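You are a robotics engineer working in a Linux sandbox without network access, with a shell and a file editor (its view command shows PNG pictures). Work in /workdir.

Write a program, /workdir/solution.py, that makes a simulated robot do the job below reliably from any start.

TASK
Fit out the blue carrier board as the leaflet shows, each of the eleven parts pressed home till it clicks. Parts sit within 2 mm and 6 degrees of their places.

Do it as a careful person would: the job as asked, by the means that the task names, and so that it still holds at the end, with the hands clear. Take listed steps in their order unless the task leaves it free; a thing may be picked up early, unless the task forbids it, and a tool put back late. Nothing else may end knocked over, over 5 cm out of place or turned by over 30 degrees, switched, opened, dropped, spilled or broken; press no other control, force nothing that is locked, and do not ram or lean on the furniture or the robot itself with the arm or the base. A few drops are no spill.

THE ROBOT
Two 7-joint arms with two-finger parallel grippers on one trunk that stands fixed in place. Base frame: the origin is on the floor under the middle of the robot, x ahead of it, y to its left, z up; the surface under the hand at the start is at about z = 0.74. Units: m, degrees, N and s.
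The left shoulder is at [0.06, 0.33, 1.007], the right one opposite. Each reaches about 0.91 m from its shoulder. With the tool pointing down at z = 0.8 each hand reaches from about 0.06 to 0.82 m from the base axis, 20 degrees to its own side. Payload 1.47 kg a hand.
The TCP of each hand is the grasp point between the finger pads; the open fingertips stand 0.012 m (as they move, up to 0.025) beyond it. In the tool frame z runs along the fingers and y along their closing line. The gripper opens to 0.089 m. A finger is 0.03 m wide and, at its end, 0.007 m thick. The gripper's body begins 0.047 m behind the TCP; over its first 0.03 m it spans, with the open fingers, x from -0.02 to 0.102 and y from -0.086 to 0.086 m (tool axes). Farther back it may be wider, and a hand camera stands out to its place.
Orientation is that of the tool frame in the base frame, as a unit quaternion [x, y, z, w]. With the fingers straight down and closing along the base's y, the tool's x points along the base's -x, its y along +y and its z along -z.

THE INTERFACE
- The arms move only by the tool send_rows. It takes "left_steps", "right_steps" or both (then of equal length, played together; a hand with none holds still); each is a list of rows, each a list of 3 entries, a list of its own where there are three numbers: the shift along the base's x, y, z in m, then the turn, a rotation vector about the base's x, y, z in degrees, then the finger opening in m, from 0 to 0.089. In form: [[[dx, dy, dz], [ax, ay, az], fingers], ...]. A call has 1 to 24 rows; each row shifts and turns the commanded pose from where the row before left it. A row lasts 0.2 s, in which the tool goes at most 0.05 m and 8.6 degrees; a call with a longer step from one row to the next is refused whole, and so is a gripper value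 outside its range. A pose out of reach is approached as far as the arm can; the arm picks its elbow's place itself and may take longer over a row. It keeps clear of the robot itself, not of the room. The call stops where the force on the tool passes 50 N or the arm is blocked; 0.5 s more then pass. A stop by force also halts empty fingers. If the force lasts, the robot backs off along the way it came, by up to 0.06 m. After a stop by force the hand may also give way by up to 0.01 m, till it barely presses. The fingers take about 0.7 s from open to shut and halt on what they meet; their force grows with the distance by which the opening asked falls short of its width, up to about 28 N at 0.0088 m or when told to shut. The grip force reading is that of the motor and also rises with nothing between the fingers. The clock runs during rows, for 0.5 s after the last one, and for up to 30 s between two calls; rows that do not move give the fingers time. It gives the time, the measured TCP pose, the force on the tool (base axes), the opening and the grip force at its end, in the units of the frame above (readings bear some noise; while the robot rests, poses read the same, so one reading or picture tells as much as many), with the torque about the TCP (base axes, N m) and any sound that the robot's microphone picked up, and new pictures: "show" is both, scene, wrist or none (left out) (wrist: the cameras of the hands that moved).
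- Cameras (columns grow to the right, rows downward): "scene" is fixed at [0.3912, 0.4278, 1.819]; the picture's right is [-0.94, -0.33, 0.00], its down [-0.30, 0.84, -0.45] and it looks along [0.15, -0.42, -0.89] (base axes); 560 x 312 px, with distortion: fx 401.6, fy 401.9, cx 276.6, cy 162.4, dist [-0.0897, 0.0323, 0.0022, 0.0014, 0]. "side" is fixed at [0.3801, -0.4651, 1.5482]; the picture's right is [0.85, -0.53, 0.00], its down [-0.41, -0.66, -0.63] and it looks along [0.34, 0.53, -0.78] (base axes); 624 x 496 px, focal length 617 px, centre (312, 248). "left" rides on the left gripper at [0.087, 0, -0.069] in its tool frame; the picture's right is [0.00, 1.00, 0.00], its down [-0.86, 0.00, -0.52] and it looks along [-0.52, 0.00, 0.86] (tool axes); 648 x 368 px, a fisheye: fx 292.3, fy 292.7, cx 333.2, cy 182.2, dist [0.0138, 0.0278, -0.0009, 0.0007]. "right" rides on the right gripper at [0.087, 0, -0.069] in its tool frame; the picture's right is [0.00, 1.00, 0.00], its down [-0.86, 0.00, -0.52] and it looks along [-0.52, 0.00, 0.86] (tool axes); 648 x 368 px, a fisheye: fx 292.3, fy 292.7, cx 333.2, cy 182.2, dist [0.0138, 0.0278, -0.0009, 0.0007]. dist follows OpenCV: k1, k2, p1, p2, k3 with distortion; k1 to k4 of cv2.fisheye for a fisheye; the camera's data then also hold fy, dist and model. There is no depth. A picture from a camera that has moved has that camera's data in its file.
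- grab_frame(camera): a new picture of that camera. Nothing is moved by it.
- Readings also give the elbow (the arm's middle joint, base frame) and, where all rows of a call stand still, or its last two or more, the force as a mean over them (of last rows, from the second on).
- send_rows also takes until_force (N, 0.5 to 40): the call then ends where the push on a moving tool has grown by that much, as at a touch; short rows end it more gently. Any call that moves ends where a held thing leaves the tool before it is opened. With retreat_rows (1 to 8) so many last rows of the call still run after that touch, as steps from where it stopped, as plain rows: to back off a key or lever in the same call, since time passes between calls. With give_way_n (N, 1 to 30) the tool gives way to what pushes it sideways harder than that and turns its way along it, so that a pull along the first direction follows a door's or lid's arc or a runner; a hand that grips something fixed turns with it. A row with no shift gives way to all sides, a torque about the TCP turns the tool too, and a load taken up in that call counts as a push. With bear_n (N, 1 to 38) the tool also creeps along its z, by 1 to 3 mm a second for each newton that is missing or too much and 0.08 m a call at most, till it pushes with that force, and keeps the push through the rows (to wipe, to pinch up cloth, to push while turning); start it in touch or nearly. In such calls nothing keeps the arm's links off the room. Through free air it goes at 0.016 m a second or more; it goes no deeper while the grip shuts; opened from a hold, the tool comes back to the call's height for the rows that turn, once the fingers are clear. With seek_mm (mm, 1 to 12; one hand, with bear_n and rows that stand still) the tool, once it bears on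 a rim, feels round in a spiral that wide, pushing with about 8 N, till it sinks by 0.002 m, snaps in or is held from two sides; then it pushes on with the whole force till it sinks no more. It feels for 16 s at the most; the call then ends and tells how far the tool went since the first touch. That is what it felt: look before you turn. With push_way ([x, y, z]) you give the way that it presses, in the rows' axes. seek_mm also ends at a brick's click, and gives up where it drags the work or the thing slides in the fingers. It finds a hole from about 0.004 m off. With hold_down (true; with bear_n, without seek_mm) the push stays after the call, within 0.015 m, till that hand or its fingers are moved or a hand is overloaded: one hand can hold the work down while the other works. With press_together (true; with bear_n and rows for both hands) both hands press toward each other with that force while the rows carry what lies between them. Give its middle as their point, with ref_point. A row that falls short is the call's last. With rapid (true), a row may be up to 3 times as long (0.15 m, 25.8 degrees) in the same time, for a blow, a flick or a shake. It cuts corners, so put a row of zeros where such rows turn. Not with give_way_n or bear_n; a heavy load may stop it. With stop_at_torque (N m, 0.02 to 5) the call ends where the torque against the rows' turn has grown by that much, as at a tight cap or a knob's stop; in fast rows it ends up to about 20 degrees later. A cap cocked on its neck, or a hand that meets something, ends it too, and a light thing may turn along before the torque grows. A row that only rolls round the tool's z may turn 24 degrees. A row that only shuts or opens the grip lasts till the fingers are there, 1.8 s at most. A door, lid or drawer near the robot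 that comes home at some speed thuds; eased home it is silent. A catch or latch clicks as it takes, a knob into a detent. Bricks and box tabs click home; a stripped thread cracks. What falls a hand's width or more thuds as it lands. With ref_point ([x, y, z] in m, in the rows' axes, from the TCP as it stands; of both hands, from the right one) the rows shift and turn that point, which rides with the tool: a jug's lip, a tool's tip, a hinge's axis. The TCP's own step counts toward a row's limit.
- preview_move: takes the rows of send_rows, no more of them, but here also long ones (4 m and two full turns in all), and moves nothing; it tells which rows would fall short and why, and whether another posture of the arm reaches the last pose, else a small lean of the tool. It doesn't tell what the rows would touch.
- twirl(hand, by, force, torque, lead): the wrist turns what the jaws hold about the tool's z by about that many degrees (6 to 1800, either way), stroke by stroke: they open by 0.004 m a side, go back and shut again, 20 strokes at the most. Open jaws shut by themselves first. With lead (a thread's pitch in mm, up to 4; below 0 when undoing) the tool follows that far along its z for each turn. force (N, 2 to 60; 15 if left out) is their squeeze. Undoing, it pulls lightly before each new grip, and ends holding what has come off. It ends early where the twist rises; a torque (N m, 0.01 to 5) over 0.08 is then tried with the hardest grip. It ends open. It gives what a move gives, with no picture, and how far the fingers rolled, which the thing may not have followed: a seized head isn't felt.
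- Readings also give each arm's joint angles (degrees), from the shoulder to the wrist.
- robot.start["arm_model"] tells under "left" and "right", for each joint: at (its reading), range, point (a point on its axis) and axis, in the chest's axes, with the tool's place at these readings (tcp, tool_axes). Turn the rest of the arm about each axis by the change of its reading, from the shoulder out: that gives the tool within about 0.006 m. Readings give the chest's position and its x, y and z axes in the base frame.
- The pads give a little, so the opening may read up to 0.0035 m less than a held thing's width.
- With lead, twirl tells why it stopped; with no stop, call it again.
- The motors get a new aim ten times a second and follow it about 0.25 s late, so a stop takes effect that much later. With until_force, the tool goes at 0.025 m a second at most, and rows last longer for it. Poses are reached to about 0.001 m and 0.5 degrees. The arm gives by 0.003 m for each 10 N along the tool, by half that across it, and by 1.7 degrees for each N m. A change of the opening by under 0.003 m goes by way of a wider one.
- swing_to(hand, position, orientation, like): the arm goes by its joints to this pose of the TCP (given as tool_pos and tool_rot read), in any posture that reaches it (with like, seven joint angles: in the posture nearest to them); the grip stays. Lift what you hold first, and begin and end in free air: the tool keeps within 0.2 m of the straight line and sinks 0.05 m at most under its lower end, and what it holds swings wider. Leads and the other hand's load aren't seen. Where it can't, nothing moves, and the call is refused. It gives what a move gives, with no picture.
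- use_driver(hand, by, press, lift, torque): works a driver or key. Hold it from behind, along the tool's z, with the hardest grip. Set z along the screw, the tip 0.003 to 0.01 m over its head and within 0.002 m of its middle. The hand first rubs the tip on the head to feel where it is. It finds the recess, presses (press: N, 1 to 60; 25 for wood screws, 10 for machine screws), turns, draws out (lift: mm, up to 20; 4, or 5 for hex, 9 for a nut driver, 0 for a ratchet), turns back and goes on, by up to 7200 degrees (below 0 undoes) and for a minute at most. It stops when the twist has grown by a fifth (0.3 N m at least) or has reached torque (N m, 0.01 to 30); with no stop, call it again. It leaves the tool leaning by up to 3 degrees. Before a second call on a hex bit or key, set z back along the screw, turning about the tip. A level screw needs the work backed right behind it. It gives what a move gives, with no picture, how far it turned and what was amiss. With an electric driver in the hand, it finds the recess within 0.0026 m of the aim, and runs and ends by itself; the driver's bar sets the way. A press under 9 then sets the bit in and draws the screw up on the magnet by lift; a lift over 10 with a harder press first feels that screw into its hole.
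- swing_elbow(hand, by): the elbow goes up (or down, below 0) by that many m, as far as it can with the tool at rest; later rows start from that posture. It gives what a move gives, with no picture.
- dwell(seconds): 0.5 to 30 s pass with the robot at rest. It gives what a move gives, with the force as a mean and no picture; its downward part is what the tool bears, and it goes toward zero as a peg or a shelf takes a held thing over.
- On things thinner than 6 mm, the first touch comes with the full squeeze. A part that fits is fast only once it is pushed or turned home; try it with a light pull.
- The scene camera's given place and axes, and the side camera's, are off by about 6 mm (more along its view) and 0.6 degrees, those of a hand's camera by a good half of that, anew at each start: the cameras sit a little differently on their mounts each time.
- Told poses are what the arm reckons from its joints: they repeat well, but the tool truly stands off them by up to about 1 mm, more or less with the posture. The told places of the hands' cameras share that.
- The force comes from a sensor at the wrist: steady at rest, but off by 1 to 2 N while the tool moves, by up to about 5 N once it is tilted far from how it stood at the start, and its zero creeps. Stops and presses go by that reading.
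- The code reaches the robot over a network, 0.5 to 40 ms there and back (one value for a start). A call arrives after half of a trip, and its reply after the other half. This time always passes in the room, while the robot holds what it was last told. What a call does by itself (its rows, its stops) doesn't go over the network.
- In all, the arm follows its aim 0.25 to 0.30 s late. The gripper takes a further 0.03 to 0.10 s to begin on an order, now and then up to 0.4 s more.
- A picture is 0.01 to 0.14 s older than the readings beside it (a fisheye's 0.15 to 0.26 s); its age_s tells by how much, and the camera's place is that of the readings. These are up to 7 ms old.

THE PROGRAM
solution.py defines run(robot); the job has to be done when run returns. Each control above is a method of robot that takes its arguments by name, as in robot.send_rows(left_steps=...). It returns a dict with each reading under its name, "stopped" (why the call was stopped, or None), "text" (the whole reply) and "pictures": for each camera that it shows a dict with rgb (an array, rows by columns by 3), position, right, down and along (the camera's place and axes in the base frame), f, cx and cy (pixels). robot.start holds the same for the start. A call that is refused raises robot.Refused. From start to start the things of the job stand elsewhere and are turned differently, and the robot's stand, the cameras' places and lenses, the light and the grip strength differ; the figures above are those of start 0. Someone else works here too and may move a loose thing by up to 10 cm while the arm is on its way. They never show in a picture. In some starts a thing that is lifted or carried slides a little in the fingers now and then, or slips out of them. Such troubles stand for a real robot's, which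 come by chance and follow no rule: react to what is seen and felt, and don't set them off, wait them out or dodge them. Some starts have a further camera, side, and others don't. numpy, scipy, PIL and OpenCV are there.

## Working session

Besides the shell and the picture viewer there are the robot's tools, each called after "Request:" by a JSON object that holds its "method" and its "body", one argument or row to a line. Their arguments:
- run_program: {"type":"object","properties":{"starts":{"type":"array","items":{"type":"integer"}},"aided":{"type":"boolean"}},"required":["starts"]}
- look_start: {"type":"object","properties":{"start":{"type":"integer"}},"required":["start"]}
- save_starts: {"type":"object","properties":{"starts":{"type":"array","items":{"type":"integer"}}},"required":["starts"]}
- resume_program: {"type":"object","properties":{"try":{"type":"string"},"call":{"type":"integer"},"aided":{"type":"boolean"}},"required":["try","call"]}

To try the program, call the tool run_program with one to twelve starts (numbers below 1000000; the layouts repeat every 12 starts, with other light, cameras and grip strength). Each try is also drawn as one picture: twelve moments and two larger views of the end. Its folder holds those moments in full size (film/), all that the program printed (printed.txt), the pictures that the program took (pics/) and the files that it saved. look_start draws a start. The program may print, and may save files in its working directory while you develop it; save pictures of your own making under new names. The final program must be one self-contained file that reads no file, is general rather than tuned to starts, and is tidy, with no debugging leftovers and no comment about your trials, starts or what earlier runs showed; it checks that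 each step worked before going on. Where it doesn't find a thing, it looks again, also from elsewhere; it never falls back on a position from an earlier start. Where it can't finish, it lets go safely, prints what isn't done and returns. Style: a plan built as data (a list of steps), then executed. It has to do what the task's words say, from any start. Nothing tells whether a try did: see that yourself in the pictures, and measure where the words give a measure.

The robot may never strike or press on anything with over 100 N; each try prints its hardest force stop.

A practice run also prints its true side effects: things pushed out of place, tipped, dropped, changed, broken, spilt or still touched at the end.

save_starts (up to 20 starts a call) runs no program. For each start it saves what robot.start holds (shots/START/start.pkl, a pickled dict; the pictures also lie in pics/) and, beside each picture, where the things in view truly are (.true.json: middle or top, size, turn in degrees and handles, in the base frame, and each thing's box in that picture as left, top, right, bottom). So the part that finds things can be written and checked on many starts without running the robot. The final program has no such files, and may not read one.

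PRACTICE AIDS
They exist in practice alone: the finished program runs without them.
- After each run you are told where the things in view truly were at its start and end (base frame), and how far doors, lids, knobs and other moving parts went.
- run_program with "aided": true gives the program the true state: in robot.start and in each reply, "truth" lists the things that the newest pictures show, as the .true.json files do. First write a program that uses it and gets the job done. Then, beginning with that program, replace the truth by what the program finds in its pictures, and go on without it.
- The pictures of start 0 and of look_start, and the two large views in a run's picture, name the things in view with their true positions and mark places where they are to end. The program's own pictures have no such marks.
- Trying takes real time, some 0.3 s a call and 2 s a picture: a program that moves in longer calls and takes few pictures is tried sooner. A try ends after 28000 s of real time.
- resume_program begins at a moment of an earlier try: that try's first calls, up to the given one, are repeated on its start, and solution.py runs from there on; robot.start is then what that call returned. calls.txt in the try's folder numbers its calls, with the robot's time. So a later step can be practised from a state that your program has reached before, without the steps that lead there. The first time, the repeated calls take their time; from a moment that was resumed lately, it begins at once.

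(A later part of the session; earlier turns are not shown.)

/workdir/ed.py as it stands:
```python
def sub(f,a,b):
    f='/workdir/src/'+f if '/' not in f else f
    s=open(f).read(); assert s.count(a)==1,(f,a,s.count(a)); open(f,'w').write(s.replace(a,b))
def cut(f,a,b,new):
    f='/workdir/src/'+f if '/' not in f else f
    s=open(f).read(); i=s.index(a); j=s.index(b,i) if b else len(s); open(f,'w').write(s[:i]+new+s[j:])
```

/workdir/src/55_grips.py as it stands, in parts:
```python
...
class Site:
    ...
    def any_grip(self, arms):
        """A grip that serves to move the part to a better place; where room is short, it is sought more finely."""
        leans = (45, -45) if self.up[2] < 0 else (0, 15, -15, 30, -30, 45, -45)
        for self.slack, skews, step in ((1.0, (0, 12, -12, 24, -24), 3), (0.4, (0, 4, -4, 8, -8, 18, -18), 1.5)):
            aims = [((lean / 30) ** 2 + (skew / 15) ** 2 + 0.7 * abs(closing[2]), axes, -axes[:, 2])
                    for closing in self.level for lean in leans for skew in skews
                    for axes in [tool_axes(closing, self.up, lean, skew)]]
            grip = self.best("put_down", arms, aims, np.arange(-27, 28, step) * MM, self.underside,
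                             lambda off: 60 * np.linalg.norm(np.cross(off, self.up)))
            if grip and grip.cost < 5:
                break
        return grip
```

```bash
cd /workdir && cat src/50_bench.py; cat dev_tail.py; cat build.sh
```

```text
# ---------------------------------------------------------------- calibration

def fit_mount(views):
    """Fits a camera's mount to the edges of its own fingers."""
    fingers, lens = Shape(finger_boxes(views[0].opening), 2), views[0].lens
    outlines, tries = [Outline(view, fingers, view.tool, []) for view in views], []

    def locate(v):
        return [inverse(CAMERA @ twist(v))] * len(views)

    for shift in itertools.product((-5, 0, 5), (-5, 0, 5), (-13, -6.5, 0, 6.5, 13)):
        mount = adjust(outlines, locate, np.r_[shift, 0, 0, 0] * MM, spread((3.5, 3.5, 6), 0.3), (8, 6, 4, 3, 2))
        tries.append((sum(outline.support(locate(mount)[0])[0] for outline in outlines), mount))
    lens.mount = max(tries, key=lambda entry: entry[0])[1]


def calibrate(views, board):
    """Fits one camera's mount and the board's pose together; gives that pose and how well it agrees."""
    fingers, lens = Shape(finger_boxes(views[0].opening), 2), views[0].lens
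    deviations = np.r_[spread((3.5, 3.5, 6), 0.5), spread((8, 8, 3), (0.15, 0.15, 3)), np.tile(spread(0.2, 0.06), len(views))]
    values = np.r_[lens.mount, np.zeros(len(deviations) - 6)]

    def locate(v):
        on_board = [inverse(nudged(view.told, v[12 + 6 * k:18 + 6 * k]) @ twist(v[:6])) @ nudged(board, v[6:12])
                    for k, view in enumerate(views)]
        return on_board + [inverse(CAMERA @ twist(v[:6]))] * len(views)

    for reaches in ((8, 6, 4), (4, 3, 2), (2, 1.5)):
        outlines = [Outline(view, BOARD, nudged(board, values[6:12]), view.scene) for view in views]
        outlines += [Outline(view, fingers, view.tool, []) for view in views]
        values = adjust(outlines, locate, values, deviations, reaches)
        lens.mount = values[:6]
    for view, offset in zip(views, values[12:].reshape(-1, 6)):
        view.offset = offset
    found, due = sum(outline.support(local) for outline, local in zip(outlines[:len(views)], locate(values)))
    return nudged(board, values[6:12]), found / due


# ---------------------------------------------------------------- what is known of the bench

SIDES_UP = [turned(EX, 90), turned(EX, -90), pose(), turned(EX, 180), turned(EY, 90), turned(EY, -90)]
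LOOSE, SETTLED, STANDING = spread((2, 2, 1), (4, 4, 5)), spread((2, 2, 0.5), (1.5, 1.5, 5)), spread((1.5, 1.5, 0.2), (1, 1, 2))
NO_MATCH = Match(None, 0.0, 0.0)


def levelled(T):
    return pose(T[:3, 3], spin(EZ, np.arctan2(T[1, 0], T[0, 0])))


def resting(shape, T, floor):
    """The pose raised or lowered till the shape touches a level floor."""
    return shifted(T, EZ * (floor - carry(T, shape.corners)[:, 2].min()))


def best_of(matches):
    return max(matches, key=lambda match: match.merit, default=NO_MATCH)


class Bench:
    """The board, the holders, the tall things nearby and the parts, as far as they have been seen."""

    def __init__(self):
        self.parts = make_parts()
        self.table, self.board, self.holders, self.tall = TABLE_HEIGHT, None, {}, []
        self.clutter = np.zeros((0, 3))

    def scene(self, but=None):
        return ([(BOARD, self.board)] + list(self.holders.items()) + self.tall
                + [(p.shape, p.pose) for p in self.parts.values() if p.pose is not None and p is not but])

    def seat(self, part):
        return self.board @ part.seat

    def find_board(self, views):
        chart = Chart(views, [], (0.58, 0), 0.4, 3 * MM)
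        guesses = chart.search(BOARD, [pose(EZ * (self.table + BOARD_HEIGHT))], range(0, 360, 3), count=3)
        best = best_of(fit(views, BOARD, T @ turned(EZ, turn), [], spread((8, 8, 4), (0.5, 0.5, 3)), (10, 7, 5, 3, 2))
                       for T in guesses for turn in (0, 180))
        self.board = levelled(best.pose) if best.merit > 0.17 else None
        return self.board is not None

    def register(self, groups):
        """Calibrates each hand's views and brings both arms into one frame, with the board level in it."""
        boards = []
        for views in groups:
            views[0].lens.frame = pose()
            board, agreement = calibrate(views, self.board)
            if agreement < 0.4:
                raise Trouble("the board's edges do not agree between the views")
            boards.append(board)
        self.board = levelled(nudged(boards[0], difference(*boards) / 2))
        self.table = self.board[2, 3] - BOARD_HEIGHT
        for views, board in zip(groups, boards):
            views[0].lens.frame = self.board @ inverse(board)

    def find_things(self, shape, stance, yaws, views, chart, others):
        """Matches for something that stands on the table, clear of the others, with the best first."""
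        guesses = chart.search(shape, [shifted(stance, EZ * self.table)], yaws, count=16,
                               allowed=lambda T: not self.clashes(shape, T, others))
        matches = [fit(self.best_views(views, shape, T, others), shape, T, others, spread((8, 8, 0.3), (0.1, 0.1, 3)), (10, 7, 5, 3, 2))
                   for T in guesses]
        return sorted((match for match in matches if match.merit > 0.17), key=lambda match: -match.merit)

    def find_holders(self, views, chart):
        """Places the holders that the views show."""
        for shape in HOLDERS:
            others = [(BOARD, self.board)] + [thing for thing in self.holders.items() if thing[0] is not shape]
            for match in self.find_things(shape, pose(), range(0, 180, 2), views, chart, others)[:1]:
                self.holders[shape] = match.pose

    def find_tall_things(self, views, chart):
        """Places the leaflet on its stand and the cases, which the hands have to keep off."""
        for shape, stance, yaws, most in ((LEAFLET, pose(EZ * 5 * MM) @ turned(EY, 30), range(-20, 21), 1), (CASE, pose(), range(0, 180, 3), 2)):
            self.tall += [(shape, match.pose) for match in self.find_things(shape, stance, yaws, views, chart, self.scene())[:most]]

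    def find_clutter(self, views):
        """Points where the views agree on something coloured or dark that is none of the known things."""
        marks = []
        for view in views:
            shades = view.shades(view.image)
            stuff = (np.linalg.norm(shades @ TINT, axis=2) > 0.3) | (shades.mean(2) < -1.0)
            marks.append(np.where(stuff, 1, -4) * (view.free_range(view.scene + self.scene()) > 8))
        ticks = np.arange(-0.36, 0.36, 2.5 * MM)
        points = np.array(list(itertools.product(ticks, ticks, [-BOARD_HEIGHT])))
        points, tops = carry(self.board, points[UNDER_BOARD.clearance(points) > 0.013]), []
        for layer in range(12):
            points = points + EZ * 3 * MM
            filled = sum(ndimage.map_coordinates(mark, view.project(points).T[::-1], order=0) for view, mark in zip(views, marks)) >= 2
            tops.append(points[~filled & (layer > 0)])
            points = points[filled]
        self.clutter = np.concatenate(tops + [points])

    def clashes(self, shape, T, others):
        """Whether the body of a shape would lie inside the table or another thing."""
        points = carry(T, shape.faces[shape.faces[:, 2] >= 0][::3])
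        points += 0.15 * (points.mean(0) - points)
        return (points[:, 2].min() < self.table - 0.003
                or any((other.clearance(carry(inverse(at), points)) < -0.0005).mean() > 0.1
                       for other, at in [(UNDER_BOARD, self.board)] + others if within_reach(other, at, points[0], shape.radius * 2)))

    @staticmethod
    def best_views(views, shape, T, others, count=4):
        """The views that show most of a shape."""
        points = carry(T, shape.faces[::max(1, len(shape.faces) // 25)])
        worth = []
        for view in views:
            distance = np.linalg.norm(points - view.eye, axis=1)
            clear = trace(view.scene + others, view.eye, points)[0] > distance - 0.003
            worth.append((clear * view.inside(view.project(points)) * np.abs(view.eye[2] - points[:, 2]) / distance ** 3).sum())
        return [views[k] for k in np.argsort(worth)[::-1][:count] if worth[k] > 0.2 * max(worth)]

    def in_holder(self, T):
        return T[2, 2] > 0.99 and abs(T[2, 3] - self.table - HOLDER_HEIGHT) < 0.002

    def settled(self, part, T):
        """The pose laid flat on the table or stood upright in its holder, if it nearly is so."""
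        flat = aligned(T, part.body.middle, EZ)
        if self.in_holder(T):
            return shifted(flat, EZ * (self.table + HOLDER_HEIGHT - flat[2, 3]))
        lying = resting(part.shape, flat, self.table)
        points = carry(shifted(lying, EZ * 0.6 * MM), part.shape.edges)
        propped = any(shape.clearance(carry(inverse(at), points)).min() < -0.4 * MM for shape, at in self.scene(part))
        return lying if gap(T, flat)[1] < (4 if propped else 10) and abs(lying[2, 3] - flat[2, 3]) < 2.5 * MM else T

    def seated(self, part, T):
        """Whether a part that has clicked is still seen in its seat."""
        return part.clicked and any(np.all(np.abs(difference(seat, T)) < spread((2.5, 2.5, 4.5), 7)) for seat in part.alike(self.seat(part)))

    def confirm(self, part, views, seat):
        """Whether the views show the part in its seat; if not, its place counts as unknown."""
        match = self.refine(part, views, seat, spread((0.3, 0.3, 2), (1, 2, 0.5)))
        print(f"  {part.name} seated: {match.edges:.2f} {match.colour:.2f}", match.merit and (difference(seat, match.pose) / spread(1, 1)).round(1))
        part.home = match.merit > 0.08 and self.seated(part, match.pose)
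        part.pose, part.last = seat if part.home else None, seat
        return part.home

    def refine(self, part, views, T, deviations=LOOSE):
        others = self.scene(part)
        close = len(views) == 1
        views = self.best_views(views, part.shape, T, others)
        match = fit(views, part.shape, T, others, STANDING if self.in_holder(T) else deviations, (4, 3, 2, 1.5), close)
        if any(colour_agreement(views, kin.shape, match.pose, others) > match.colour for kin in self.parts.values()
               if kin is not part and match.merit > 0.08 and np.array_equal(kin.shape.low, part.shape.low)):
            return NO_MATCH
        match.colour *= 0.75 ** min(2, sum(gap(match.pose, missed)[0] < 0.01 for missed, _ in part.misses))
        return NO_MATCH if self.clashes(part.shape, match.pose, others) else match

    def polish(self, part, views, match, deviations=LOOSE):
        """The best of a match and its look-alikes: the part turned over, turned round, or shifted by one of its ribs."""
        middle = pose(part.body.middle)
        axes = (EZ,) if abs(match.pose[2, 2]) > 0.7 else (EZ, EY, EX)
        alikes = [middle @ turned(axis, 180) @ inverse(middle) for axis in axes]
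        alikes += [pose(EX * x) for x in (-part.rib, part.rib) if x]
        for _ in range(4):
            rival = best_of(self.refine(part, views, match.pose @ T, deviations) for T in alikes)
            if rival.merit < match.merit + 0.005:
                break
            match = rival
        return match

    def glance(self, part, view):
        """The part's pose in one close view, or None; a weak match counts only if it bears out what was known."""
        plain = self.refine(part, [view], part.pose, SETTLED)
        if not plain.merit:
            return None
        best = self.polish(part, [view], plain, SETTLED)
        print(f"  seen from above: {plain.edges:.2f} {plain.colour:.2f} {best.edges:.2f} {best.colour:.2f}", (difference(part.pose, best.pose) / spread(1, 1)).round(1))
        if best.edges > 0.5 and best.merit > 1.1 * plain.merit:
            return self.settled(part, best.pose)
        as_known = np.all(np.array(gap(part.pose, plain.pose)) < (2 * MM, 5))
        return self.settled(part, plain.pose) if plain.merit > 0.08 and (as_known or plain.edges > 0.48) else None

    def guesses(self, part, chart):
        """Batches of poses that a part may have, likeliest first, each with the merit that settles the matter."""
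        def allowed(T):
            return not self.clashes(part.shape, T, self.scene(part))

        def on_chart(stances, floor):
            return chart.search(part.shape, [resting(part.shape, T, floor) for T in stances], range(0, 360, 6), count=8, allowed=allowed)

        if part.last is not None:
            yield [part.last] + [shifted(self.seat(part), EZ * rise) for rise in (0, 0.003, 0.006)], 0.3
        if part.slotted:
            slots = [T @ pose((x * MM, y * MM, HOLDER_HEIGHT)) for shape, T in self.holders.items() for x in HOLDERS[shape] for y in (-21, 21)]
            yield [T @ turned(EZ, yaw) for T in slots for yaw in (0, 180) if allowed(T)], 0.17
            yield chart.search(part.shape, [pose(EZ * (self.table + HOLDER_HEIGHT))], range(0, 360, 4), allowed=allowed), 0.25
        usual = [SIDES_UP[k] for k in part.stances]
        leaning = [turned(axis, angle) @ T for T in usual for axis in (EX, EY) for angle in (-25, 25)]
        unusual = [T for k, T in enumerate(SIDES_UP) if k not in part.stances]
        for height, stances in ((0, usual), (0, leaning), (0, unusual), (BOARD_HEIGHT, usual + leaning + unusual),
                                (HOLDER_HEIGHT, usual), (BOARD_HEIGHT + 0.009, usual)):
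            yield on_chart(stances, self.table + height), 0.28

    def find(self, part, views, chart):
        """The best match for a part in a holder or on the chart."""
        best = NO_MATCH
        for guesses, enough in self.guesses(part, chart):
            matches = sorted((self.refine(part, views, T) for T in guesses), key=lambda match: -match.merit)
            best = best_of([best] + [self.polish(part, views, match) for match in matches[:2]
                                     if match.merit > max(0.08, 0.8 * matches[0].merit)])
            if best.merit > enough:
                break
        return best




# ----- recording of fits and searches (dev)
import pickle as _pk, sys as _sys
_PARTS = {}
def _name(shape):
    if shape is BOARD: return 'BOARD'
    if shape is LEAFLET: return 'LEAFLET'
    if shape is CASE: return 'CASE'
    if shape in HOLDERS: return ('HOLDER', list(HOLDERS).index(shape))
    return _PARTS.get(id(shape)) or ('BOXES', shape.low, shape.high, shape.paint)
def _scene(scene): return [(_name(s), T) for s, T in scene]
def _view(v): return dict(n=v.n, side=v.side, opening=v.opening, mount=v.lens.mount, frame=v.lens.frame, offset=v.offset, others=_scene(v.others))
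def hook(job, count, out):
    f = open(out, 'wb'); _PARTS.update({id(p.shape): p.name for p in job.bench.parts.values()})
    def put(**k): _pk.dump(dict(k, n=count(), board=job.bench.board, table=job.bench.table, bench=_scene(job.bench.scene())), f); f.flush()
    for arm in job.arms:
        def look(arm=arm, plain=arm.look):
            v = plain(); v.n, v.side = count(), arm.side
            return v
        arm.look = look
    plain_fit = globals().setdefault('_plain_fit_in_hand', fit_in_hand)
    def in_hand(views, shape, T, tool, scene=[]):
        m = plain_fit(views, shape, T, tool)
        put(kind=_sys._getframe(1).f_code.co_name, part=_name(shape), views=[_view(v) for v in views], T=T, tool=tool, scene=_scene(scene), got=m.pose, edges=m.edges)
        return m
    globals()['fit_in_hand'] = in_hand
    b = job.bench
    def find(part, views, chart, *a, plain=b.find, **k):
        m = plain(part, views, chart, *a, **k)
        put(kind='find', part=part.name, views=[_view(v) for v in views], chart=(chart.low, chart.size, chart.cell), got=m.pose, edges=m.edges, colour=m.colour, last=part.last)
        return m
    b.find = find
    def refine(part, views, T, *a, plain=b.refine, **k):
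        m = plain(part, views, T, *a, **k); by = _sys._getframe(1).f_code.co_name
        if by in ('glance', 'confirm'): put(kind=by, part=part.name, views=[_view(v) for v in views], T=T, got=m.pose, edges=m.edges, colour=m.colour)
        return m
    b.refine = refine


# ======================= development hooks
import pickle as _pickle, time as _time, base64 as _b64, zlib as _zlib
np.set_printoptions(precision=4, suppress=True, linewidth=170)
class Recorder:
    def __init__(s, robot):
        s._r = robot; s.start = robot.start; s.Refused = robot.Refused; s.n = 0; s.t = 0
        s._f = open('calls.pkl', 'wb'); _pickle.dump(('start', {}, robot.start), s._f)
    def __getattr__(s, name):
        def call(**kw):
            try: out = getattr(s._r, name)(**kw)
            except s.Refused as e:
                _pickle.dump((name, kw, str(e)), s._f); print('REFUSED', name, e); raise
            s.n += 1; s.t = out.get('t', s.t)
            _pickle.dump((name, kw, out), s._f); s._f.flush()
            extra = [l for l in out['text'].split('\n') if not l.startswith(('t:', 'left_', 'right_', 'chest', 'taken', 'left joints', 'right joints', '[{', 'stopped in row', 'heard: snap')) and l]
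            if extra: print(f'   #{s.n} {name}:', ' | '.join(extra)[:330])
            return out
        return call
def job_state(job):
    b = job.bench
    return dict(table=b.table, board=b.board, holders=[b.holders.get(h) for h in HOLDERS], tall=[(s is LEAFLET, T) for s, T in b.tall],
                parts={k: (p.pose, p.last, p.home, p.clicked) for k, p in b.parts.items()}, arms=[(a.lens.mount, a.lens.frame, a.offsets, a.asked) for a in job.arms],
                extra={k: getattr(b, k) for k in ('clutter',) if hasattr(b, k)})
def set_state(job, st):
    b = job.bench; b.table, b.board = st['table'], st['board']; b.holders = {h: T for h, T in zip(HOLDERS, st['holders']) if T is not None}
    b.tall = [(LEAFLET if l else CASE, T) for l, T in st['tall']]
    for k, v in st['parts'].items(): b.parts[k].pose, b.parts[k].last, b.parts[k].home, b.parts[k].clicked = v
    for a, v in zip(job.arms, st['arms']): a.lens.mount, a.lens.frame, a.offsets, a.asked = v; a.offsets = list(np.reshape(a.offsets, (-1, 3))[:1] * 0) if np.ndim(a.offsets) == 1 else a.offsets
    for k, v in st.get('extra', {}).items(): setattr(b, k, v)
RESUME = None
_run, _Job = run, Job
class Job(_Job):
    def __init__(self, robot):
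        super().__init__(robot); self._rec = robot; self._t0 = _time.time(); self._states = {}; hook(self, lambda: robot.n, 'fits.pkl')
        if RESUME: set_state(self, _pickle.loads(_zlib.decompress(_b64.b64decode(RESUME))))
        for step in {s[0] for s in PLAN}: setattr(self, step, self._wrap(step, getattr(self, step)))
    def _wrap(self, step, f):
        def g(*a):
            print(f'  [call {self._rec.n} t {self._rec.t:.0f} real {_time.time() - self._t0:.0f}]')
            if self.bench.board is not None:
                self._states[(step, *a)] = (self._rec.n, job_state(self)); _pickle.dump(self._states, open('states.pkl', 'wb'))
            return f(*a)
        return g
def run(robot):
    _run(Recorder(robot))
#!/bin/bash
# build.sh [extra files]: src + extras -> solution.py
cd /workdir; cat src/*.py "$@" > solution.py; python3 -m py_compile solution.py && wc -l solution.py
```

```bash
cd /workdir && python3 - <<'E'
from ed import *
sub('src/55_grips.py','0.7 * abs(closing[2])','2 * abs(closing[2])')
E
./build.sh dev_tail.py
```

```text
1869 solution.py
```

Request:
{"method": "run_program", "body": {
  "starts": [97,99,100,102],
  "aided": true
}}

```text
start 97: the program ran to its end; ended at 700 s after 536 calls; force stops 0; side effects: none; picture: runs/019_start97/film.png
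truly, at the start (base frame, m): red node module middle [0.78, 0.092, 0.77], turned -92.0 degrees; yellow node module middle [0.687, 0.138, 0.77], turned -92.0 degrees; green node module middle [0.781, 0.134, 0.77], turned -92.0 degrees; orange node module middle [0.685, 0.096, 0.77], turned -92.0 degrees; clock card middle [0.714, -0.185, 0.765], turned -92.0 degrees; purple radio stick middle [0.713, -0.227, 0.767], turned -92.0 degrees; power module middle [0.498, -0.09, 0.746], turned 5.0 degrees; grey relay middle [0.475, -0.001, 0.748], turned 140.0 degrees; red fuse middle [0.454, -0.221, 0.743], turned -2.0 degrees; blue fuse middle [0.548, -0.188, 0.743], turned -123.0 degrees; copper chip cooler middle [0.438, -0.117, 0.749], turned -58.0 degrees; yellow deck middle [0.577, -0.33, 0.757], turned -93.0 degrees; yellow patch lead middle [0.58, 0.233, 0.743]; card holder middle [0.673, -0.205, 0.747], turned -92.0 degrees; red patch lead middle [0.579, 0.317, 0.743]; yellow patch plug middle [0.671, 0.211, 0.746], turned -90.0 degrees
truly, at the end (base frame, m): red node module middle [0.707, 0.02, 0.786], turned -90.0 degrees; yellow node module middle [0.707, -0.02, 0.786], turned -90.0 degrees; green node module middle [0.707, -0.06, 0.787], turned -90.0 degrees; orange node module middle [0.707, -0.1, 0.786], turned -90.0 degrees; clock card middle [0.59, -0.06, 0.781], turned -90.0 degrees; purple radio stick middle [0.59, -0.1, 0.784], turned -90.0 degrees; power module middle [0.553, 0.02, 0.782], turned -90.0 degrees; grey relay middle [0.545, -0.02, 0.781], turned -90.0 degrees; red fuse middle [0.545, -0.06, 0.776], turned -90.0 degrees; blue fuse middle [0.545, -0.1, 0.775], turned 90.0 degrees; copper chip cooler middle [0.587, -0.014, 0.771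], turned -90.0 degrees; green deck middle [0.577, -0.482, 0.757], turned -92.0 degrees; green patch lead middle [0.579, 0.488, 0.743]; blue patch lead middle [0.579, 0.402, 0.743]; yellow deck middle [0.577, -0.33, 0.757], turned -93.0 degrees; red patch lead middle [0.579, 0.317, 0.743]
  0. ]
  right grip hand_over 2.0 play 7 [ 0.7 -0.3  0.3  0.1  0.  -0.2]
  width 18.3 18.3 [ 0.4 -0.4  0.5]
  in the giving hand: 0.46 0.72 [ 0.1 -2.4 -3.1 -0.3  0.1 -0.1]
  left grip press_home 0.9 play 7 [-0.1 -0.2 -0.4  0.2 -0.   0.1]
  width 6.0 6.3 [-0.7  0.6  0.1]
  face on: 0.43 0.77 [-0.1 -0.   1.3  0.   0.9  0. ]
  aim: board 0.50 [-0.2  0.2  0.4  0.1 -0.   0.1]
     [ 0.6 -1.6  2.2] [ 0.1 -0.4  6.2 -0.2 -0.  -0.3] [] 6.0
     [ 0.  -1.2  4.7] [-0.1 -0.4  5.1 -0.2 -0.1 -0.3] [] 6.0
     [-0.1 -1.2  7.4] [-0.2 -0.3  4.6 -0.3 -0.3 -0.3] [] 6.0
     [ 1.5 -1.2  8.8] [-0.2 -0.3  3.7 -0.1 -0.1 -0.2] [] 6.0
     [ 0.3  0.  11.6] [ 0.1 -0.4  2.9 -0.1 -0.  -0.2] [] 6.0
     [ 1.5 -1.2 10.4] [-0.3 -0.4 -0.3  0.1 -0.  -0.1] ['heard: snap'] 6.0
  blue fuse seated: 0.75 0.85 [-0.  -0.2  0.2  0.7 -0.1 -0.2]
fit red fuse
  [call 458 t 595 real 885]
  seen from above: 0.73 0.78 0.73 0.78 [-0.6  0.2 -0.   0.1  0.1 -0.3]
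  left grip hand_over 2.0 play 7 [ 0.3 -0.7 -0.1 -0.1 -0.1 -0.1]
  width 18.3 18.3 [-0.3  0.4  0.3]
REFUSED swing_to it found no way there; nothing moved
  in the giving hand: 0.68 0.47 [ 0.1  0.3 -3.4 -3.7  0.   0.2]
  right grip press_home 0.9 play 7 [ 0.6 -0.2  0.5  0.   0.1  0.2]
  width 6.0 6.3 [-0.1 -0.5  0.1]
  face on: 0.49 0.71 [-0.2  0.   0.7 -0.  -1.1  0. ]
  aim: board 0.66 [-0.5 -0.2  0.3 -0.  -0.   0. ]
     [ 0.2 -1.4  2.7] [ 0.   0.1  7.5 -0.1 -0.2 -0. ] [] 6.0
     [0.5 0.4 5.1] [ 0.2 -0.4  6.6  0.2 -0.1 -0. ] [] 6.0
     [ 0.1 -0.7  8. ] [ 0.  -0.1  5.9  0.1 -0.1 -0. ] [] 6.0
     [-0.1 -0.3 10.4] [ 0.2 -0.2  4.9  0.3 -0.2 -0.1] [] 6.0
     [ 1.9  0.7 11.3] [ 0.3 -0.5  4.5  0.  -0.1 -0. ] [] 6.3
     [ 2.7  1.3 10.6] [-0.1 -0.6  1.9  0.  -0.2 -0. ] ['heard: snap'] 6.0
  red fuse seated: 0.62 0.89 [-0.  -0.1  0.4  0.6  0.2  0.2]
check
  [call 517 t 671 real 970]
  red module seated: 0.69 0.80 [-0.  -0.1 -1.3  0.5 -0.6 -0.1]
  yellow module seated: 0.61 0.81 [-0.3 -0.1 -0.4  0.1 -0.7 -0.2]
  green module seated: 0.59 0.75 [-0.7 -0.   0.1 -0.1 -0.3  0.2]
  orange module seated: 0.59 0.79 [-0.3 -0.3  0.4 -0.4 -0.9  0. ]
  cooler seated: 0.62 0.79 [-0.1 -0.   0.2  0.2 -1.   0.1]
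  radio seated: 0.56 0.79 [ 0.2 -0.4  0.7 -0.6 -0.4 -0.5]
  clock seated: 0.58 0.46 [-0.   0.   1.2  0.4 -0.3  0.1]
  relay seated: 0.61 0.93 [ 0.2  0.  -0.   1.2 -0.7  0.4]
  power module seated: 0.52 0.73 [ 0.1  0.2 -0.6  0.9  0.5  0.4]
  blue fuse seated: 0.56 0.95 [-0.3 -0.1  0.6  0.2 -0.7  0. ]
  red fuse seated: 0.63 0.65 [ 0.1 -0.1  0.7  2.   0.4  0. ]

start 99: the program ran to its end; ended at 731 s after 559 calls; force stops 0; side effects: none; picture: runs/019_start99/film.png
truly, at the start (base frame, m): red node module middle [0.707, 0.166, 0.77], turned -88.0 degrees; yellow node module middle [0.611, 0.205, 0.77], turned -88.0 degrees; green node module middle [0.706, 0.208, 0.77], turned -88.0 degrees; orange node module middle [0.612, 0.163, 0.77], turned -88.0 degrees; clock card middle [0.65, -0.132, 0.765], turned -85.0 degrees; purple radio stick middle [0.654, -0.174, 0.767], turned -85.0 degrees; power module middle [0.749, 0.036, 0.746], turned 53.0 degrees; grey relay middle [0.4, 0.124, 0.748], turned -107.0 degrees; red fuse middle [0.414, -0.109, 0.743], turned -88.0 degrees; blue fuse middle [0.446, 0.119, 0.743], turned 159.0 degrees; copper chip cooler middle [0.374, 0.05, 0.749], turned -164.0 degrees; card holder middle [0.612, -0.157, 0.747], turned -85.0 degrees; yellow patch lead middle [0.53, 0.283, 0.743]; yellow deck middle [0.527, -0.28, 0.757], turned -93.0 degrees; red patch lead middle [0.529, 0.367, 0.743]; module holder middle [0.614, 0.184, 0.747], turned -88.0 degrees
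truly, at the end (base frame, m): red node module middle [0.657, 0.07, 0.786], turned -90.0 degrees; yellow node module middle [0.657, 0.03, 0.786], turned -90.0 degrees; green node module middle [0.657, -0.01, 0.787], turned -90.0 degrees; orange node module middle [0.657, -0.05, 0.787], turned -90.0 degrees; clock card middle [0.54, -0.01, 0.78], turned -90.0 degrees; purple radio stick middle [0.54, -0.05, 0.783], turned -90.0 degrees; power module middle [0.503, 0.07, 0.782], turned -90.0 degrees; grey relay middle [0.495, 0.03, 0.78], turned -90.0 degrees; red fuse middle [0.495, -0.01, 0.775], turned -90.0 degrees; blue fuse middle [0.495, -0.05, 0.775], turned 90.0 degrees; copper chip cooler middle [0.537, 0.036, 0.771], turned -90.0 degrees; green deck middle [0.527, -0.432, 0.757], turned -92.0 degrees; blue patch lead middle [0.529, 0.452, 0.743]; green patch lead middle [0.53, 0.538, 0.743]; red patch lead middle [0.529, 0.367, 0.743]; stack base middle [0.537, -0.61, 0.75], turned -90.0 degrees
-0.  -0. ]
  width 18.3 18.4 [ 0.2 -0.4 -0.6]
  in the giving hand: 0.58 0.71 [ 0.1 -0.4 -2.6  3.1  0.1 -0.1]
  left grip press_home 1.4 play 7 [ 0.7 -0.3 -0.2  0.   0.   0.2]
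  width 6.0 6.0 [-0.1 -0.3  0. ]
  face on: 0.62 0.73 [-0.4 -0.   1.1  0.   0.5 -0. ]
  aim: board 0.61 [-0.5  0.1  0.2  0.1 -0.  -0. ]
     [-0.2  0.3  2.2] [-0.2  0.2  6.  -0.2 -0.1 -0.1] [] 6.0
     [-0.1  0.6  5.5] [ 0.1 -0.2  5.2  0.2  0.1 -0. ] [] 6.0
     [ 0.4 -0.4  7.6] [ 0.1 -0.1  4.9  0.1 -0.1 -0.1] [] 6.0
     [ 0.7 -0.6 10. ] [ 0.1  0.2  4.5  0.  -0.1 -0. ] [] 6.0
     [ 0.8 -0.2 12.5] [ 0.5  0.1  3.  -0.1 -0.2 -0. ] [] 6.0
     [ 1.7 -1.5 13.9] [ 0.6 -0.2  2.7  0.1 -0.1 -0. ] [] 6.0
     [ 1.7 -1.6 12.7] [ 0.8  0.1 -0.4  0.  -0.1 -0. ] ['heard: snap'] 6.0
  blue fuse seated: 0.60 0.87 [ 0.  -0.  -0.2 -0.3  0.1 -0.1]
fit red fuse
  [call 488 t 632 real 919]
  seen from above: 0.73 0.82 0.73 0.82 [-0.3  0.6 -0.  -0.4 -0.   0.1]
  left grip hand_over 2.0 play 7 [-0.1 -0.1 -0.3 -0.1  0.1  0.1]
  width 18.3 18.4 [-0.3 -0.4 -0.3]
  in the giving hand: 0.52 0.44 [-0.   3.1 -3.8  2.3  0.1 -0. ]
  right grip press_home 1.1 play 7 [-0.8 -0.3 -0.1  0.  -0.1  0.2]
  width 6.0 6.4 [ 0.8 -1.6 -0.9]
  face on: 0.52 0.74 [-0.  -0.   3.3  0.  -0.3  0. ]
  aim: board 0.64 [ 0.   0.   0.1 -0.  -0.  -0. ]
     [0.6 2.2 2.8] [-0.   0.1  6.5  0.3  0.  -0.1] [] 6.0
     [-0.1  1.5  4.5] [-0.   0.3  5.8  0.3  0.  -0.1] [] 6.0
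     [0.8 1.7 7.4] [-0.2  0.6  5.1  0.1 -0.2 -0. ] [] 6.0
     [1.7 0.7 9.2] [-0.2  0.7  4.4  0.1  0.  -0.1] [] 6.0
     [ 1.6  1.3 11.5] [-0.3  0.3  3.6  0.2 -0.1 -0.1] [] 6.0
     [ 0.5  0.6 13.7] [-0.2  0.3  3.3  0.2 -0.1 -0.1] [] 6.0
     [ 1.7  2.4 13. ] [-0.1  0.4  0.1 -0.   0.1 -0. ] ['heard: snap'] 6.0
  red fuse seated: 0.56 0.66 [ 0.   0.2 -0.6 -1.3  0.3 -0.2]
check
  [call 541 t 701 real 999]
  red module seated: 0.75 0.80 [-0.   0.1 -1.5  0.4 -0.3 -0.1]
  yellow module seated: 0.68 0.83 [-0.2  0.4 -1.1  0.2 -0.5 -0.2]
  green module seated: 0.63 0.78 [-0.3 -0.3 -0.7 -0.6 -0.2  0.2]
  orange module seated: 0.63 0.80 [-0.3  0.2 -0.1 -0.6 -0.6  0.1]
  cooler seated: 0.69 0.80 [ 0.1  0.1 -0.4  0.2  0.2  0. ]
  radio seated: 0.50 0.76 [-0.   0.1 -0.4 -0.4  0.8 -0.5]
  clock seated: 0.62 0.49 [-0.1  0.3  0.3  0.5 -0.2 -0.1]
  relay seated: 0.56 0.92 [ 0.4  0.3 -1.4 -0.2  0.5  0.5]
  power module seated: 0.56 0.70 [-0.1  0.1  0.1  0.1 -0.   0.3]
  blue fuse seated: 0.57 0.92 [ 0.2  0.4  0.3 -0.   0.9 -0.1]
  red fuse seated: 0.62 0.77 [-0.   0.   0.1 -1.3  0.1 -0.2]

start 100: the program ran to its end; ended at 815 s after 602 calls; force stops 0; side effects: none; picture: runs/019_start100/film.png
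truly, at the start (base frame, m): red node module middle [0.72, 0.197, 0.77], turned -92.0 degrees; yellow node module middle [0.627, 0.243, 0.77], turned -92.0 degrees; green node module middle [0.722, 0.239, 0.77], turned -92.0 degrees; orange node module middle [0.625, 0.201, 0.77], turned -92.0 degrees; clock card middle [0.677, -0.08, 0.765], turned -86.0 degrees; purple radio stick middle [0.68, -0.121, 0.767], turned -86.0 degrees; power module middle [0.402, 0.117, 0.746], turned -176.0 degrees; grey relay middle [0.727, 0.047, 0.748], turned 163.0 degrees; red fuse middle [0.716, 0.004, 0.743], turned -27.0 degrees; blue fuse middle [0.455, 0.031, 0.743], turned -4.0 degrees; copper chip cooler middle [0.392, -0.015, 0.749], turned 109.0 degrees; yellow patch lead middle [0.53, 0.333, 0.743]; yellow deck middle [0.527, -0.23, 0.757], turned -93.0 degrees; card holder middle [0.639, -0.103, 0.747], turned -86.0 degrees; module holder middle [0.628, 0.222, 0.747], turned -92.0 degrees; yellow patch plug middle [0.621, 0.311, 0.746], turned -90.0 degrees
truly, at the end (base frame, m): red node module middle [0.657, 0.12, 0.787], turned -90.0 degrees; yellow node module middle [0.657, 0.08, 0.787], turned -90.0 degrees; green node module middle [0.657, 0.04, 0.786], turned -90.0 degrees; orange node module middle [0.657, 0.0, 0.787], turned -90.0 degrees; clock card middle [0.54, 0.04, 0.78], turned -90.0 degrees; purple radio stick middle [0.54, 0.0, 0.783], turned -90.0 degrees; power module middle [0.503, 0.12, 0.781], turned -90.0 degrees; grey relay middle [0.495, 0.08, 0.78], turned -90.0 degrees; red fuse middle [0.495, 0.04, 0.775], turned 90.0 degrees; blue fuse middle [0.495, 0.0, 0.776], turned 90.0 degrees; copper chip cooler middle [0.537, 0.086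, 0.771], turned 90.0 degrees; blue patch lead middle [0.529, 0.502, 0.743]; red patch lead middle [0.529, 0.417, 0.743]; green deck middle [0.527, -0.382, 0.757], turned -92.0 degrees; stack base middle [0.537, -0.56, 0.75], turned -90.0 degrees; green patch lead middle [0.529, 0.588, 0.743]
 0.2 -0.  -0.1]
  width 18.3 18.3 [-0.6  0.8  0.6]
REFUSED swing_to it found no way there; nothing moved
  in the giving hand: 0.56 0.58 [ 0.  -0.8 -1.9  2.6 -0.  -0.1]
  left grip press_home 0.7 play 7 [-0.5  0.3  0.   0.1  0.3 -0.1]
  width 6.0 6.1 [ 0.5  1.1 -0.6]
  face on: 0.67 0.79 [ 0.4 -0.   0.1 -0.  -0.4 -0. ]
  aim: board 0.59 [-0.4  0.2  0.1  0.1 -0.  -0. ]
     [0.4 2.3 2.9] [ 0.3 -0.1  6.9 -0.2 -0.1 -0.3] [] 6.1
     [1.6 0.2 4.1] [-0.3 -0.3  6.5 -0.1 -0.2 -0.3] [] 6.1
     [0.2 1.2 7.3] [-0.3 -0.3  6.   0.1 -0.1 -0.3] [] 6.1
     [ 1.8 -0.6  8.3] [ 0.   0.   5.1 -0.3 -0.1  0.2] [] 6.1
     [ 0.3  0.3 11.3] [ 0.1 -0.1  4.4 -0.3 -0.1  0.2] [] 6.1
     [ 1.9 -1.3 10.6] [-0.  -0.2  1.7 -0.1 -0.1  0.1] ['heard: snap'] 6.1
  blue fuse seated: 0.55 0.69 [-0.  -0.1  1.   0.6  0.   0.2]
fit red fuse
  [call 527 t 712 real 1004]
  seen from above: 0.71 0.75 0.71 0.75 [ 0.2 -0.4  0.   0.4  0.3  0.2]
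  right grip hand_over 2.0 play 7 [-0.4 -0.1  0.7  0.1 -0.  -0.2]
  width 18.3 18.3 [-0.5  0.8  0.5]
  in the giving hand: 0.56 0.46 [-0.  -1.9 -3.1  1.7 -0.2 -0.1]
  left grip press_home 0.7 play 7 [-0.2 -0.4  0.1 -0.  -0.1  0.1]
  width 6.0 6.1 [ 0.   1.2 -0.9]
  face on: 0.64 0.50 [ 0.4  0.   1.  -0.  -0.2 -0. ]
  aim: board 0.61 [-0.2  0.1  0.3  0.  -0.  -0. ]
     [ 1.5 -0.8  2.4] [-0.4 -0.1  6.5 -0.2  0.1  0.1] [] 6.1
     [ 1.1 -0.4  5.7] [-0.6 -0.2  5.9 -0.3  0.1  0.1] [] 6.1
     [ 0.9 -0.9  8.2] [-0.5 -0.2  5.6 -0.2  0.1  0.1] [] 6.1
     [ 0.9 -0.2  9.5] [-0.4 -0.3  5.3 -0.2  0.1  0.1] [] 6.1
     [ 2.7 -1.3 11.8] [ 0.1 -0.2  3.6 -0.3 -0.3  0.1] [] 6.1
     [ 2.3 -1.3 13.3] [ 0.1 -0.3  3.2 -0.1 -0.3  0.1] [] 6.1
     [ 3.4 -1.4 11.2] [-0.1 -0.1  0.5  0.  -0.3  0.1] ['heard: snap'] 6.1
  red fuse seated: 0.44 0.64 [-0.  -0.2  0.1  0.5 -0.2 -0.1]
check
  [call 583 t 787 real 1105]
  red module seated: 0.53 0.76 [-0.2 -0.1 -0.4  0.6 -0.5 -0. ]
  yellow module seated: 0.53 0.87 [-0.1 -0.3 -1.   0.1 -0.3 -0.2]
  green module seated: 0.52 0.73 [-0.3 -0.5 -0.3 -0.6 -0.5 -0.1]
  orange module seated: 0.67 0.82 [-0.1  0.3 -1.3 -0.2 -0.8 -0. ]
  cooler seated: 0.57 0.80 [-0.1 -0.2 -1.1  0.8  0.9 -0.1]
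  radio seated: 0.52 0.75 [-0.2 -0.  -0.4  0.7 -0.5  0.1]
  clock seated: 0.53 0.54 [-0.1 -0.5  0.6  0.5 -1.1  0.1]
  relay seated: 0.58 0.94 [ 0.3 -0.1 -0.8  0.4 -0.2  0.3]
  power module seated: 0.43 0.72 [ 0.2 -0.2  0.3  0.3  0.7  0.1]
  blue fuse seated: 0.47 0.92 [-0.  -0.1  1.  -0.2  0.7 -0.2]
  red fuse seated: 0.51 0.82 [-0.1 -0.4  0.9  0.1 -0.7  0.1]

start 102: the program ran to its end; ended at 750 s after 572 calls; force stops 0; side effects: none; picture: runs/019_start102/film.png
truly, at the start (base frame, m): red node module middle [0.717, 0.11, 0.77], turned -91.0 degrees; yellow node module middle [0.623, 0.155, 0.77], turned -91.0 degrees; green node module middle [0.718, 0.152, 0.77], turned -91.0 degrees; orange node module middle [0.622, 0.113, 0.77], turned -91.0 degrees; clock card middle [0.722, -0.172, 0.765], turned -81.0 degrees; purple radio stick middle [0.729, -0.213, 0.767], turned -81.0 degrees; power module middle [0.418, 0.047, 0.746], turned -97.0 degrees; grey relay middle [0.73, 0.035, 0.748], turned 35.0 degrees; red fuse middle [0.381, -0.212, 0.743], turned 98.0 degrees; blue fuse middle [0.385, -0.257, 0.743], turned 135.0 degrees; copper chip cooler middle [0.746, -0.024, 0.749], turned 18.0 degrees; card holder middle [0.686, -0.199, 0.747], turned -81.0 degrees; yellow deck middle [0.527, -0.33, 0.757], turned -93.0 degrees; blue deck middle [0.667, -0.33, 0.757], turned -87.0 degrees; green patch lead middle [0.529, 0.488, 0.743]; green patch plug middle [0.621, 0.509, 0.746], turned -90.0 degrees
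truly, at the end (base frame, m): red node module middle [0.657, 0.02, 0.786], turned -90.0 degrees; yellow node module middle [0.657, -0.02, 0.786], turned -90.0 degrees; green node module middle [0.657, -0.06, 0.786], turned -90.0 degrees; orange node module middle [0.657, -0.1, 0.786], turned -90.0 degrees; clock card middle [0.54, -0.06, 0.781], turned -90.0 degrees; purple radio stick middle [0.54, -0.1, 0.783], turned -90.0 degrees; power module middle [0.503, 0.02, 0.782], turned -90.0 degrees; grey relay middle [0.496, -0.02, 0.78], turned -90.0 degrees; red fuse middle [0.495, -0.06, 0.776], turned -90.0 degrees; blue fuse middle [0.495, -0.1, 0.776], turned -90.0 degrees; copper chip cooler middle [0.537, -0.014, 0.771], turned 90.0 degrees; green deck middle [0.527, -0.482, 0.757], turned -92.0 degrees; green patch lead middle [0.529, 0.488, 0.743]; blue patch lead middle [0.529, 0.402, 0.743]; yellow deck middle [0.527, -0.33, 0.757], turned -93.0 degrees; red patch lead middle [0.529, 0.317, 0.743]
seen from above: 0.73 0.69 0.73 0.69 [ 0.4 -0.3 -0.  -0.4 -0.5 -0.1]
  left grip hand_over 2.0 play 7 [-1.  -0.4  0.1  0.2  0.  -0.2]
  width 18.3 18.3 [ 0.2  0.1 -0.1]
  in the giving hand: 0.54 0.60 [-0.2  1.3 -2.1 -3.5  0.   0. ]
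  right grip press_home 0.7 play 7 [-0.  -0.3  0.5  0.1  0.1  0. ]
  width 6.0 6.1 [0.1 0.7 0. ]
  face on: 0.58 0.75 [-0.2  0.   1.8  0.   0.8 -0. ]
  aim: board 0.65 [-0.4 -0.1 -0.   0.  -0.  -0. ]
     [ 1.3 -2.2  2. ] [-0.2 -0.3  7.6 -0.3  0.1 -0.1] [] 6.1
     [-0.1 -1.8  4.3] [-0.1 -0.3  6.9 -0.3  0.1 -0.1] [] 6.1
     [0.6 0.  6.3] [-0.6 -0.4  6.3  0.1 -0.1  0. ] [] 6.1
     [ 0.3 -1.3  9.4] [-0.3 -0.3  5.5 -0.2  0.   0. ] [] 6.1
     [ 1.8 -0.1 10.1] [-0.5 -0.4  5.1  0.1 -0.3  0. ] [] 6.1
     [ 1.2  1.3 10. ] [-0.2 -0.3  2.8 -0.  -0.1  0.3] ['heard: snap'] 6.1
  blue fuse seated: 0.39 0.90 [-0.1 -0.1  2.1  0.4 -0.2  0.1]
fit red fuse
  [call 496 t 650 real 935]
  seen from above: 0.77 0.80 0.77 0.80 [ 0.  -0.3 -0.  -0.5 -0.1  0.3]
  left grip hand_over 2.0 play 7 [-0.1  0.1 -0.   0.   0.3  0. ]
  width 18.3 18.3 [0.1 0.1 0.1]
  in the giving hand: 0.49 0.50 [-0.2  3.1 -3.4  1.5  0.  -0. ]
  right grip press_home 1.0 play 7 [ 0.5 -0.3  0.2 -0.  -0.   0. ]
  width 6.0 6.4 [0.1 0.5 0.1]
  face on: 0.51 0.70 [ 0.1 -0.   1.7 -0.  -3.8 -0.2]
  aim: board 0.59 [-0.4  0.1  0.6  0.  -0.   0. ]
     [-0.3 -2.1  3.2] [-0.  -0.   5.7 -0.   0.1 -0.1] [] 6.1
     [-0.6 -2.3  6.3] [ 0.4  0.2  4.9  0.1 -0.  -0.1] [] 6.1
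     [ 1.1 -0.2  8.2] [-0.  -0.   4.1 -0.  -0.3  0.1] [] 6.1
     [ 0.3 -0.9 10.2] [ 0.4  0.1  3.6 -0.  -0.3  0.1] [] 6.1
     [ 1.1  1.  10. ] [ 0.1  0.   1.2 -0.  -0.   0.1] [] 6.1
     [ 1.8  1.6 11. ] [ 0.   0.   0.1  0.1 -0.2  0.1] ['heard: snap'] 6.1
  red fuse seated: 0.52 0.71 [ 0.  -0.1 -0.6 -0.   0.9 -0. ]
check
  [call 554 t 721 real 1021]
  red module seated: 0.61 0.81 [-0.  -0.2 -1.6  0.3 -0.4 -0.1]
  yellow module seated: 0.55 0.88 [-0.2 -0.2 -1.2  0.7 -0.4  0. ]
  green module seated: 0.56 0.75 [-0.5  0.1 -0.8  0.1 -0.5  0.2]
  orange module seated: 0.54 0.80 [-0.2 -0.2 -0.2 -0.1 -0.7  0.1]
  cooler seated: 0.53 0.82 [ 0.   0.1  0.2  0.3  0.1 -0.2]
  radio seated: 0.48 0.78 [ 0.4  0.2 -0.3  1.   0.1 -0.5]
  clock seated: 0.55 0.48 [-0.2 -0.3  1.4  0.5 -0.   0.2]
  relay seated: 0.60 0.94 [ 0.7  0.  -0.2  1.3  2.5  0.4]
  power module seated: 0.48 0.71 [ 0.3 -0.1 -0.3  0.3  0.7  0.5]
  blue fuse seated: 0.56 0.94 [-0.1 -0.1  1.5  1.1  0.5 -0.3]
  red fuse seated: 0.56 0.64 [ 0.3 -0.2  0.4  0.4  3.  -0.1]
```

```bash
cd /workdir; for s in 97 99 100 102; do echo == $s; grep -v '^  ' runs/019_start$s/printed.txt | grep -v '^fit\|^bring_out\|^survey\|^check' | tail -n +12; grep '^   #' runs/019_start$s/printed.txt | cut -c1-200; done
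```

```text
== 97
REFUSED swing_to it found no way there; nothing moved
== 99
power module: 0.46 True [ 0.4078 -0.0306  0.7461]
== 100
relay: 0.43 True [ 0.4255 -0.1102  0.7472]
red fuse: 0.48 True [ 0.3731 -0.1534  0.7424]
REFUSED swing_to it found no way there; nothing moved
== 102
relay: 0.32 True [ 0.3912 -0.052   0.7465]
```

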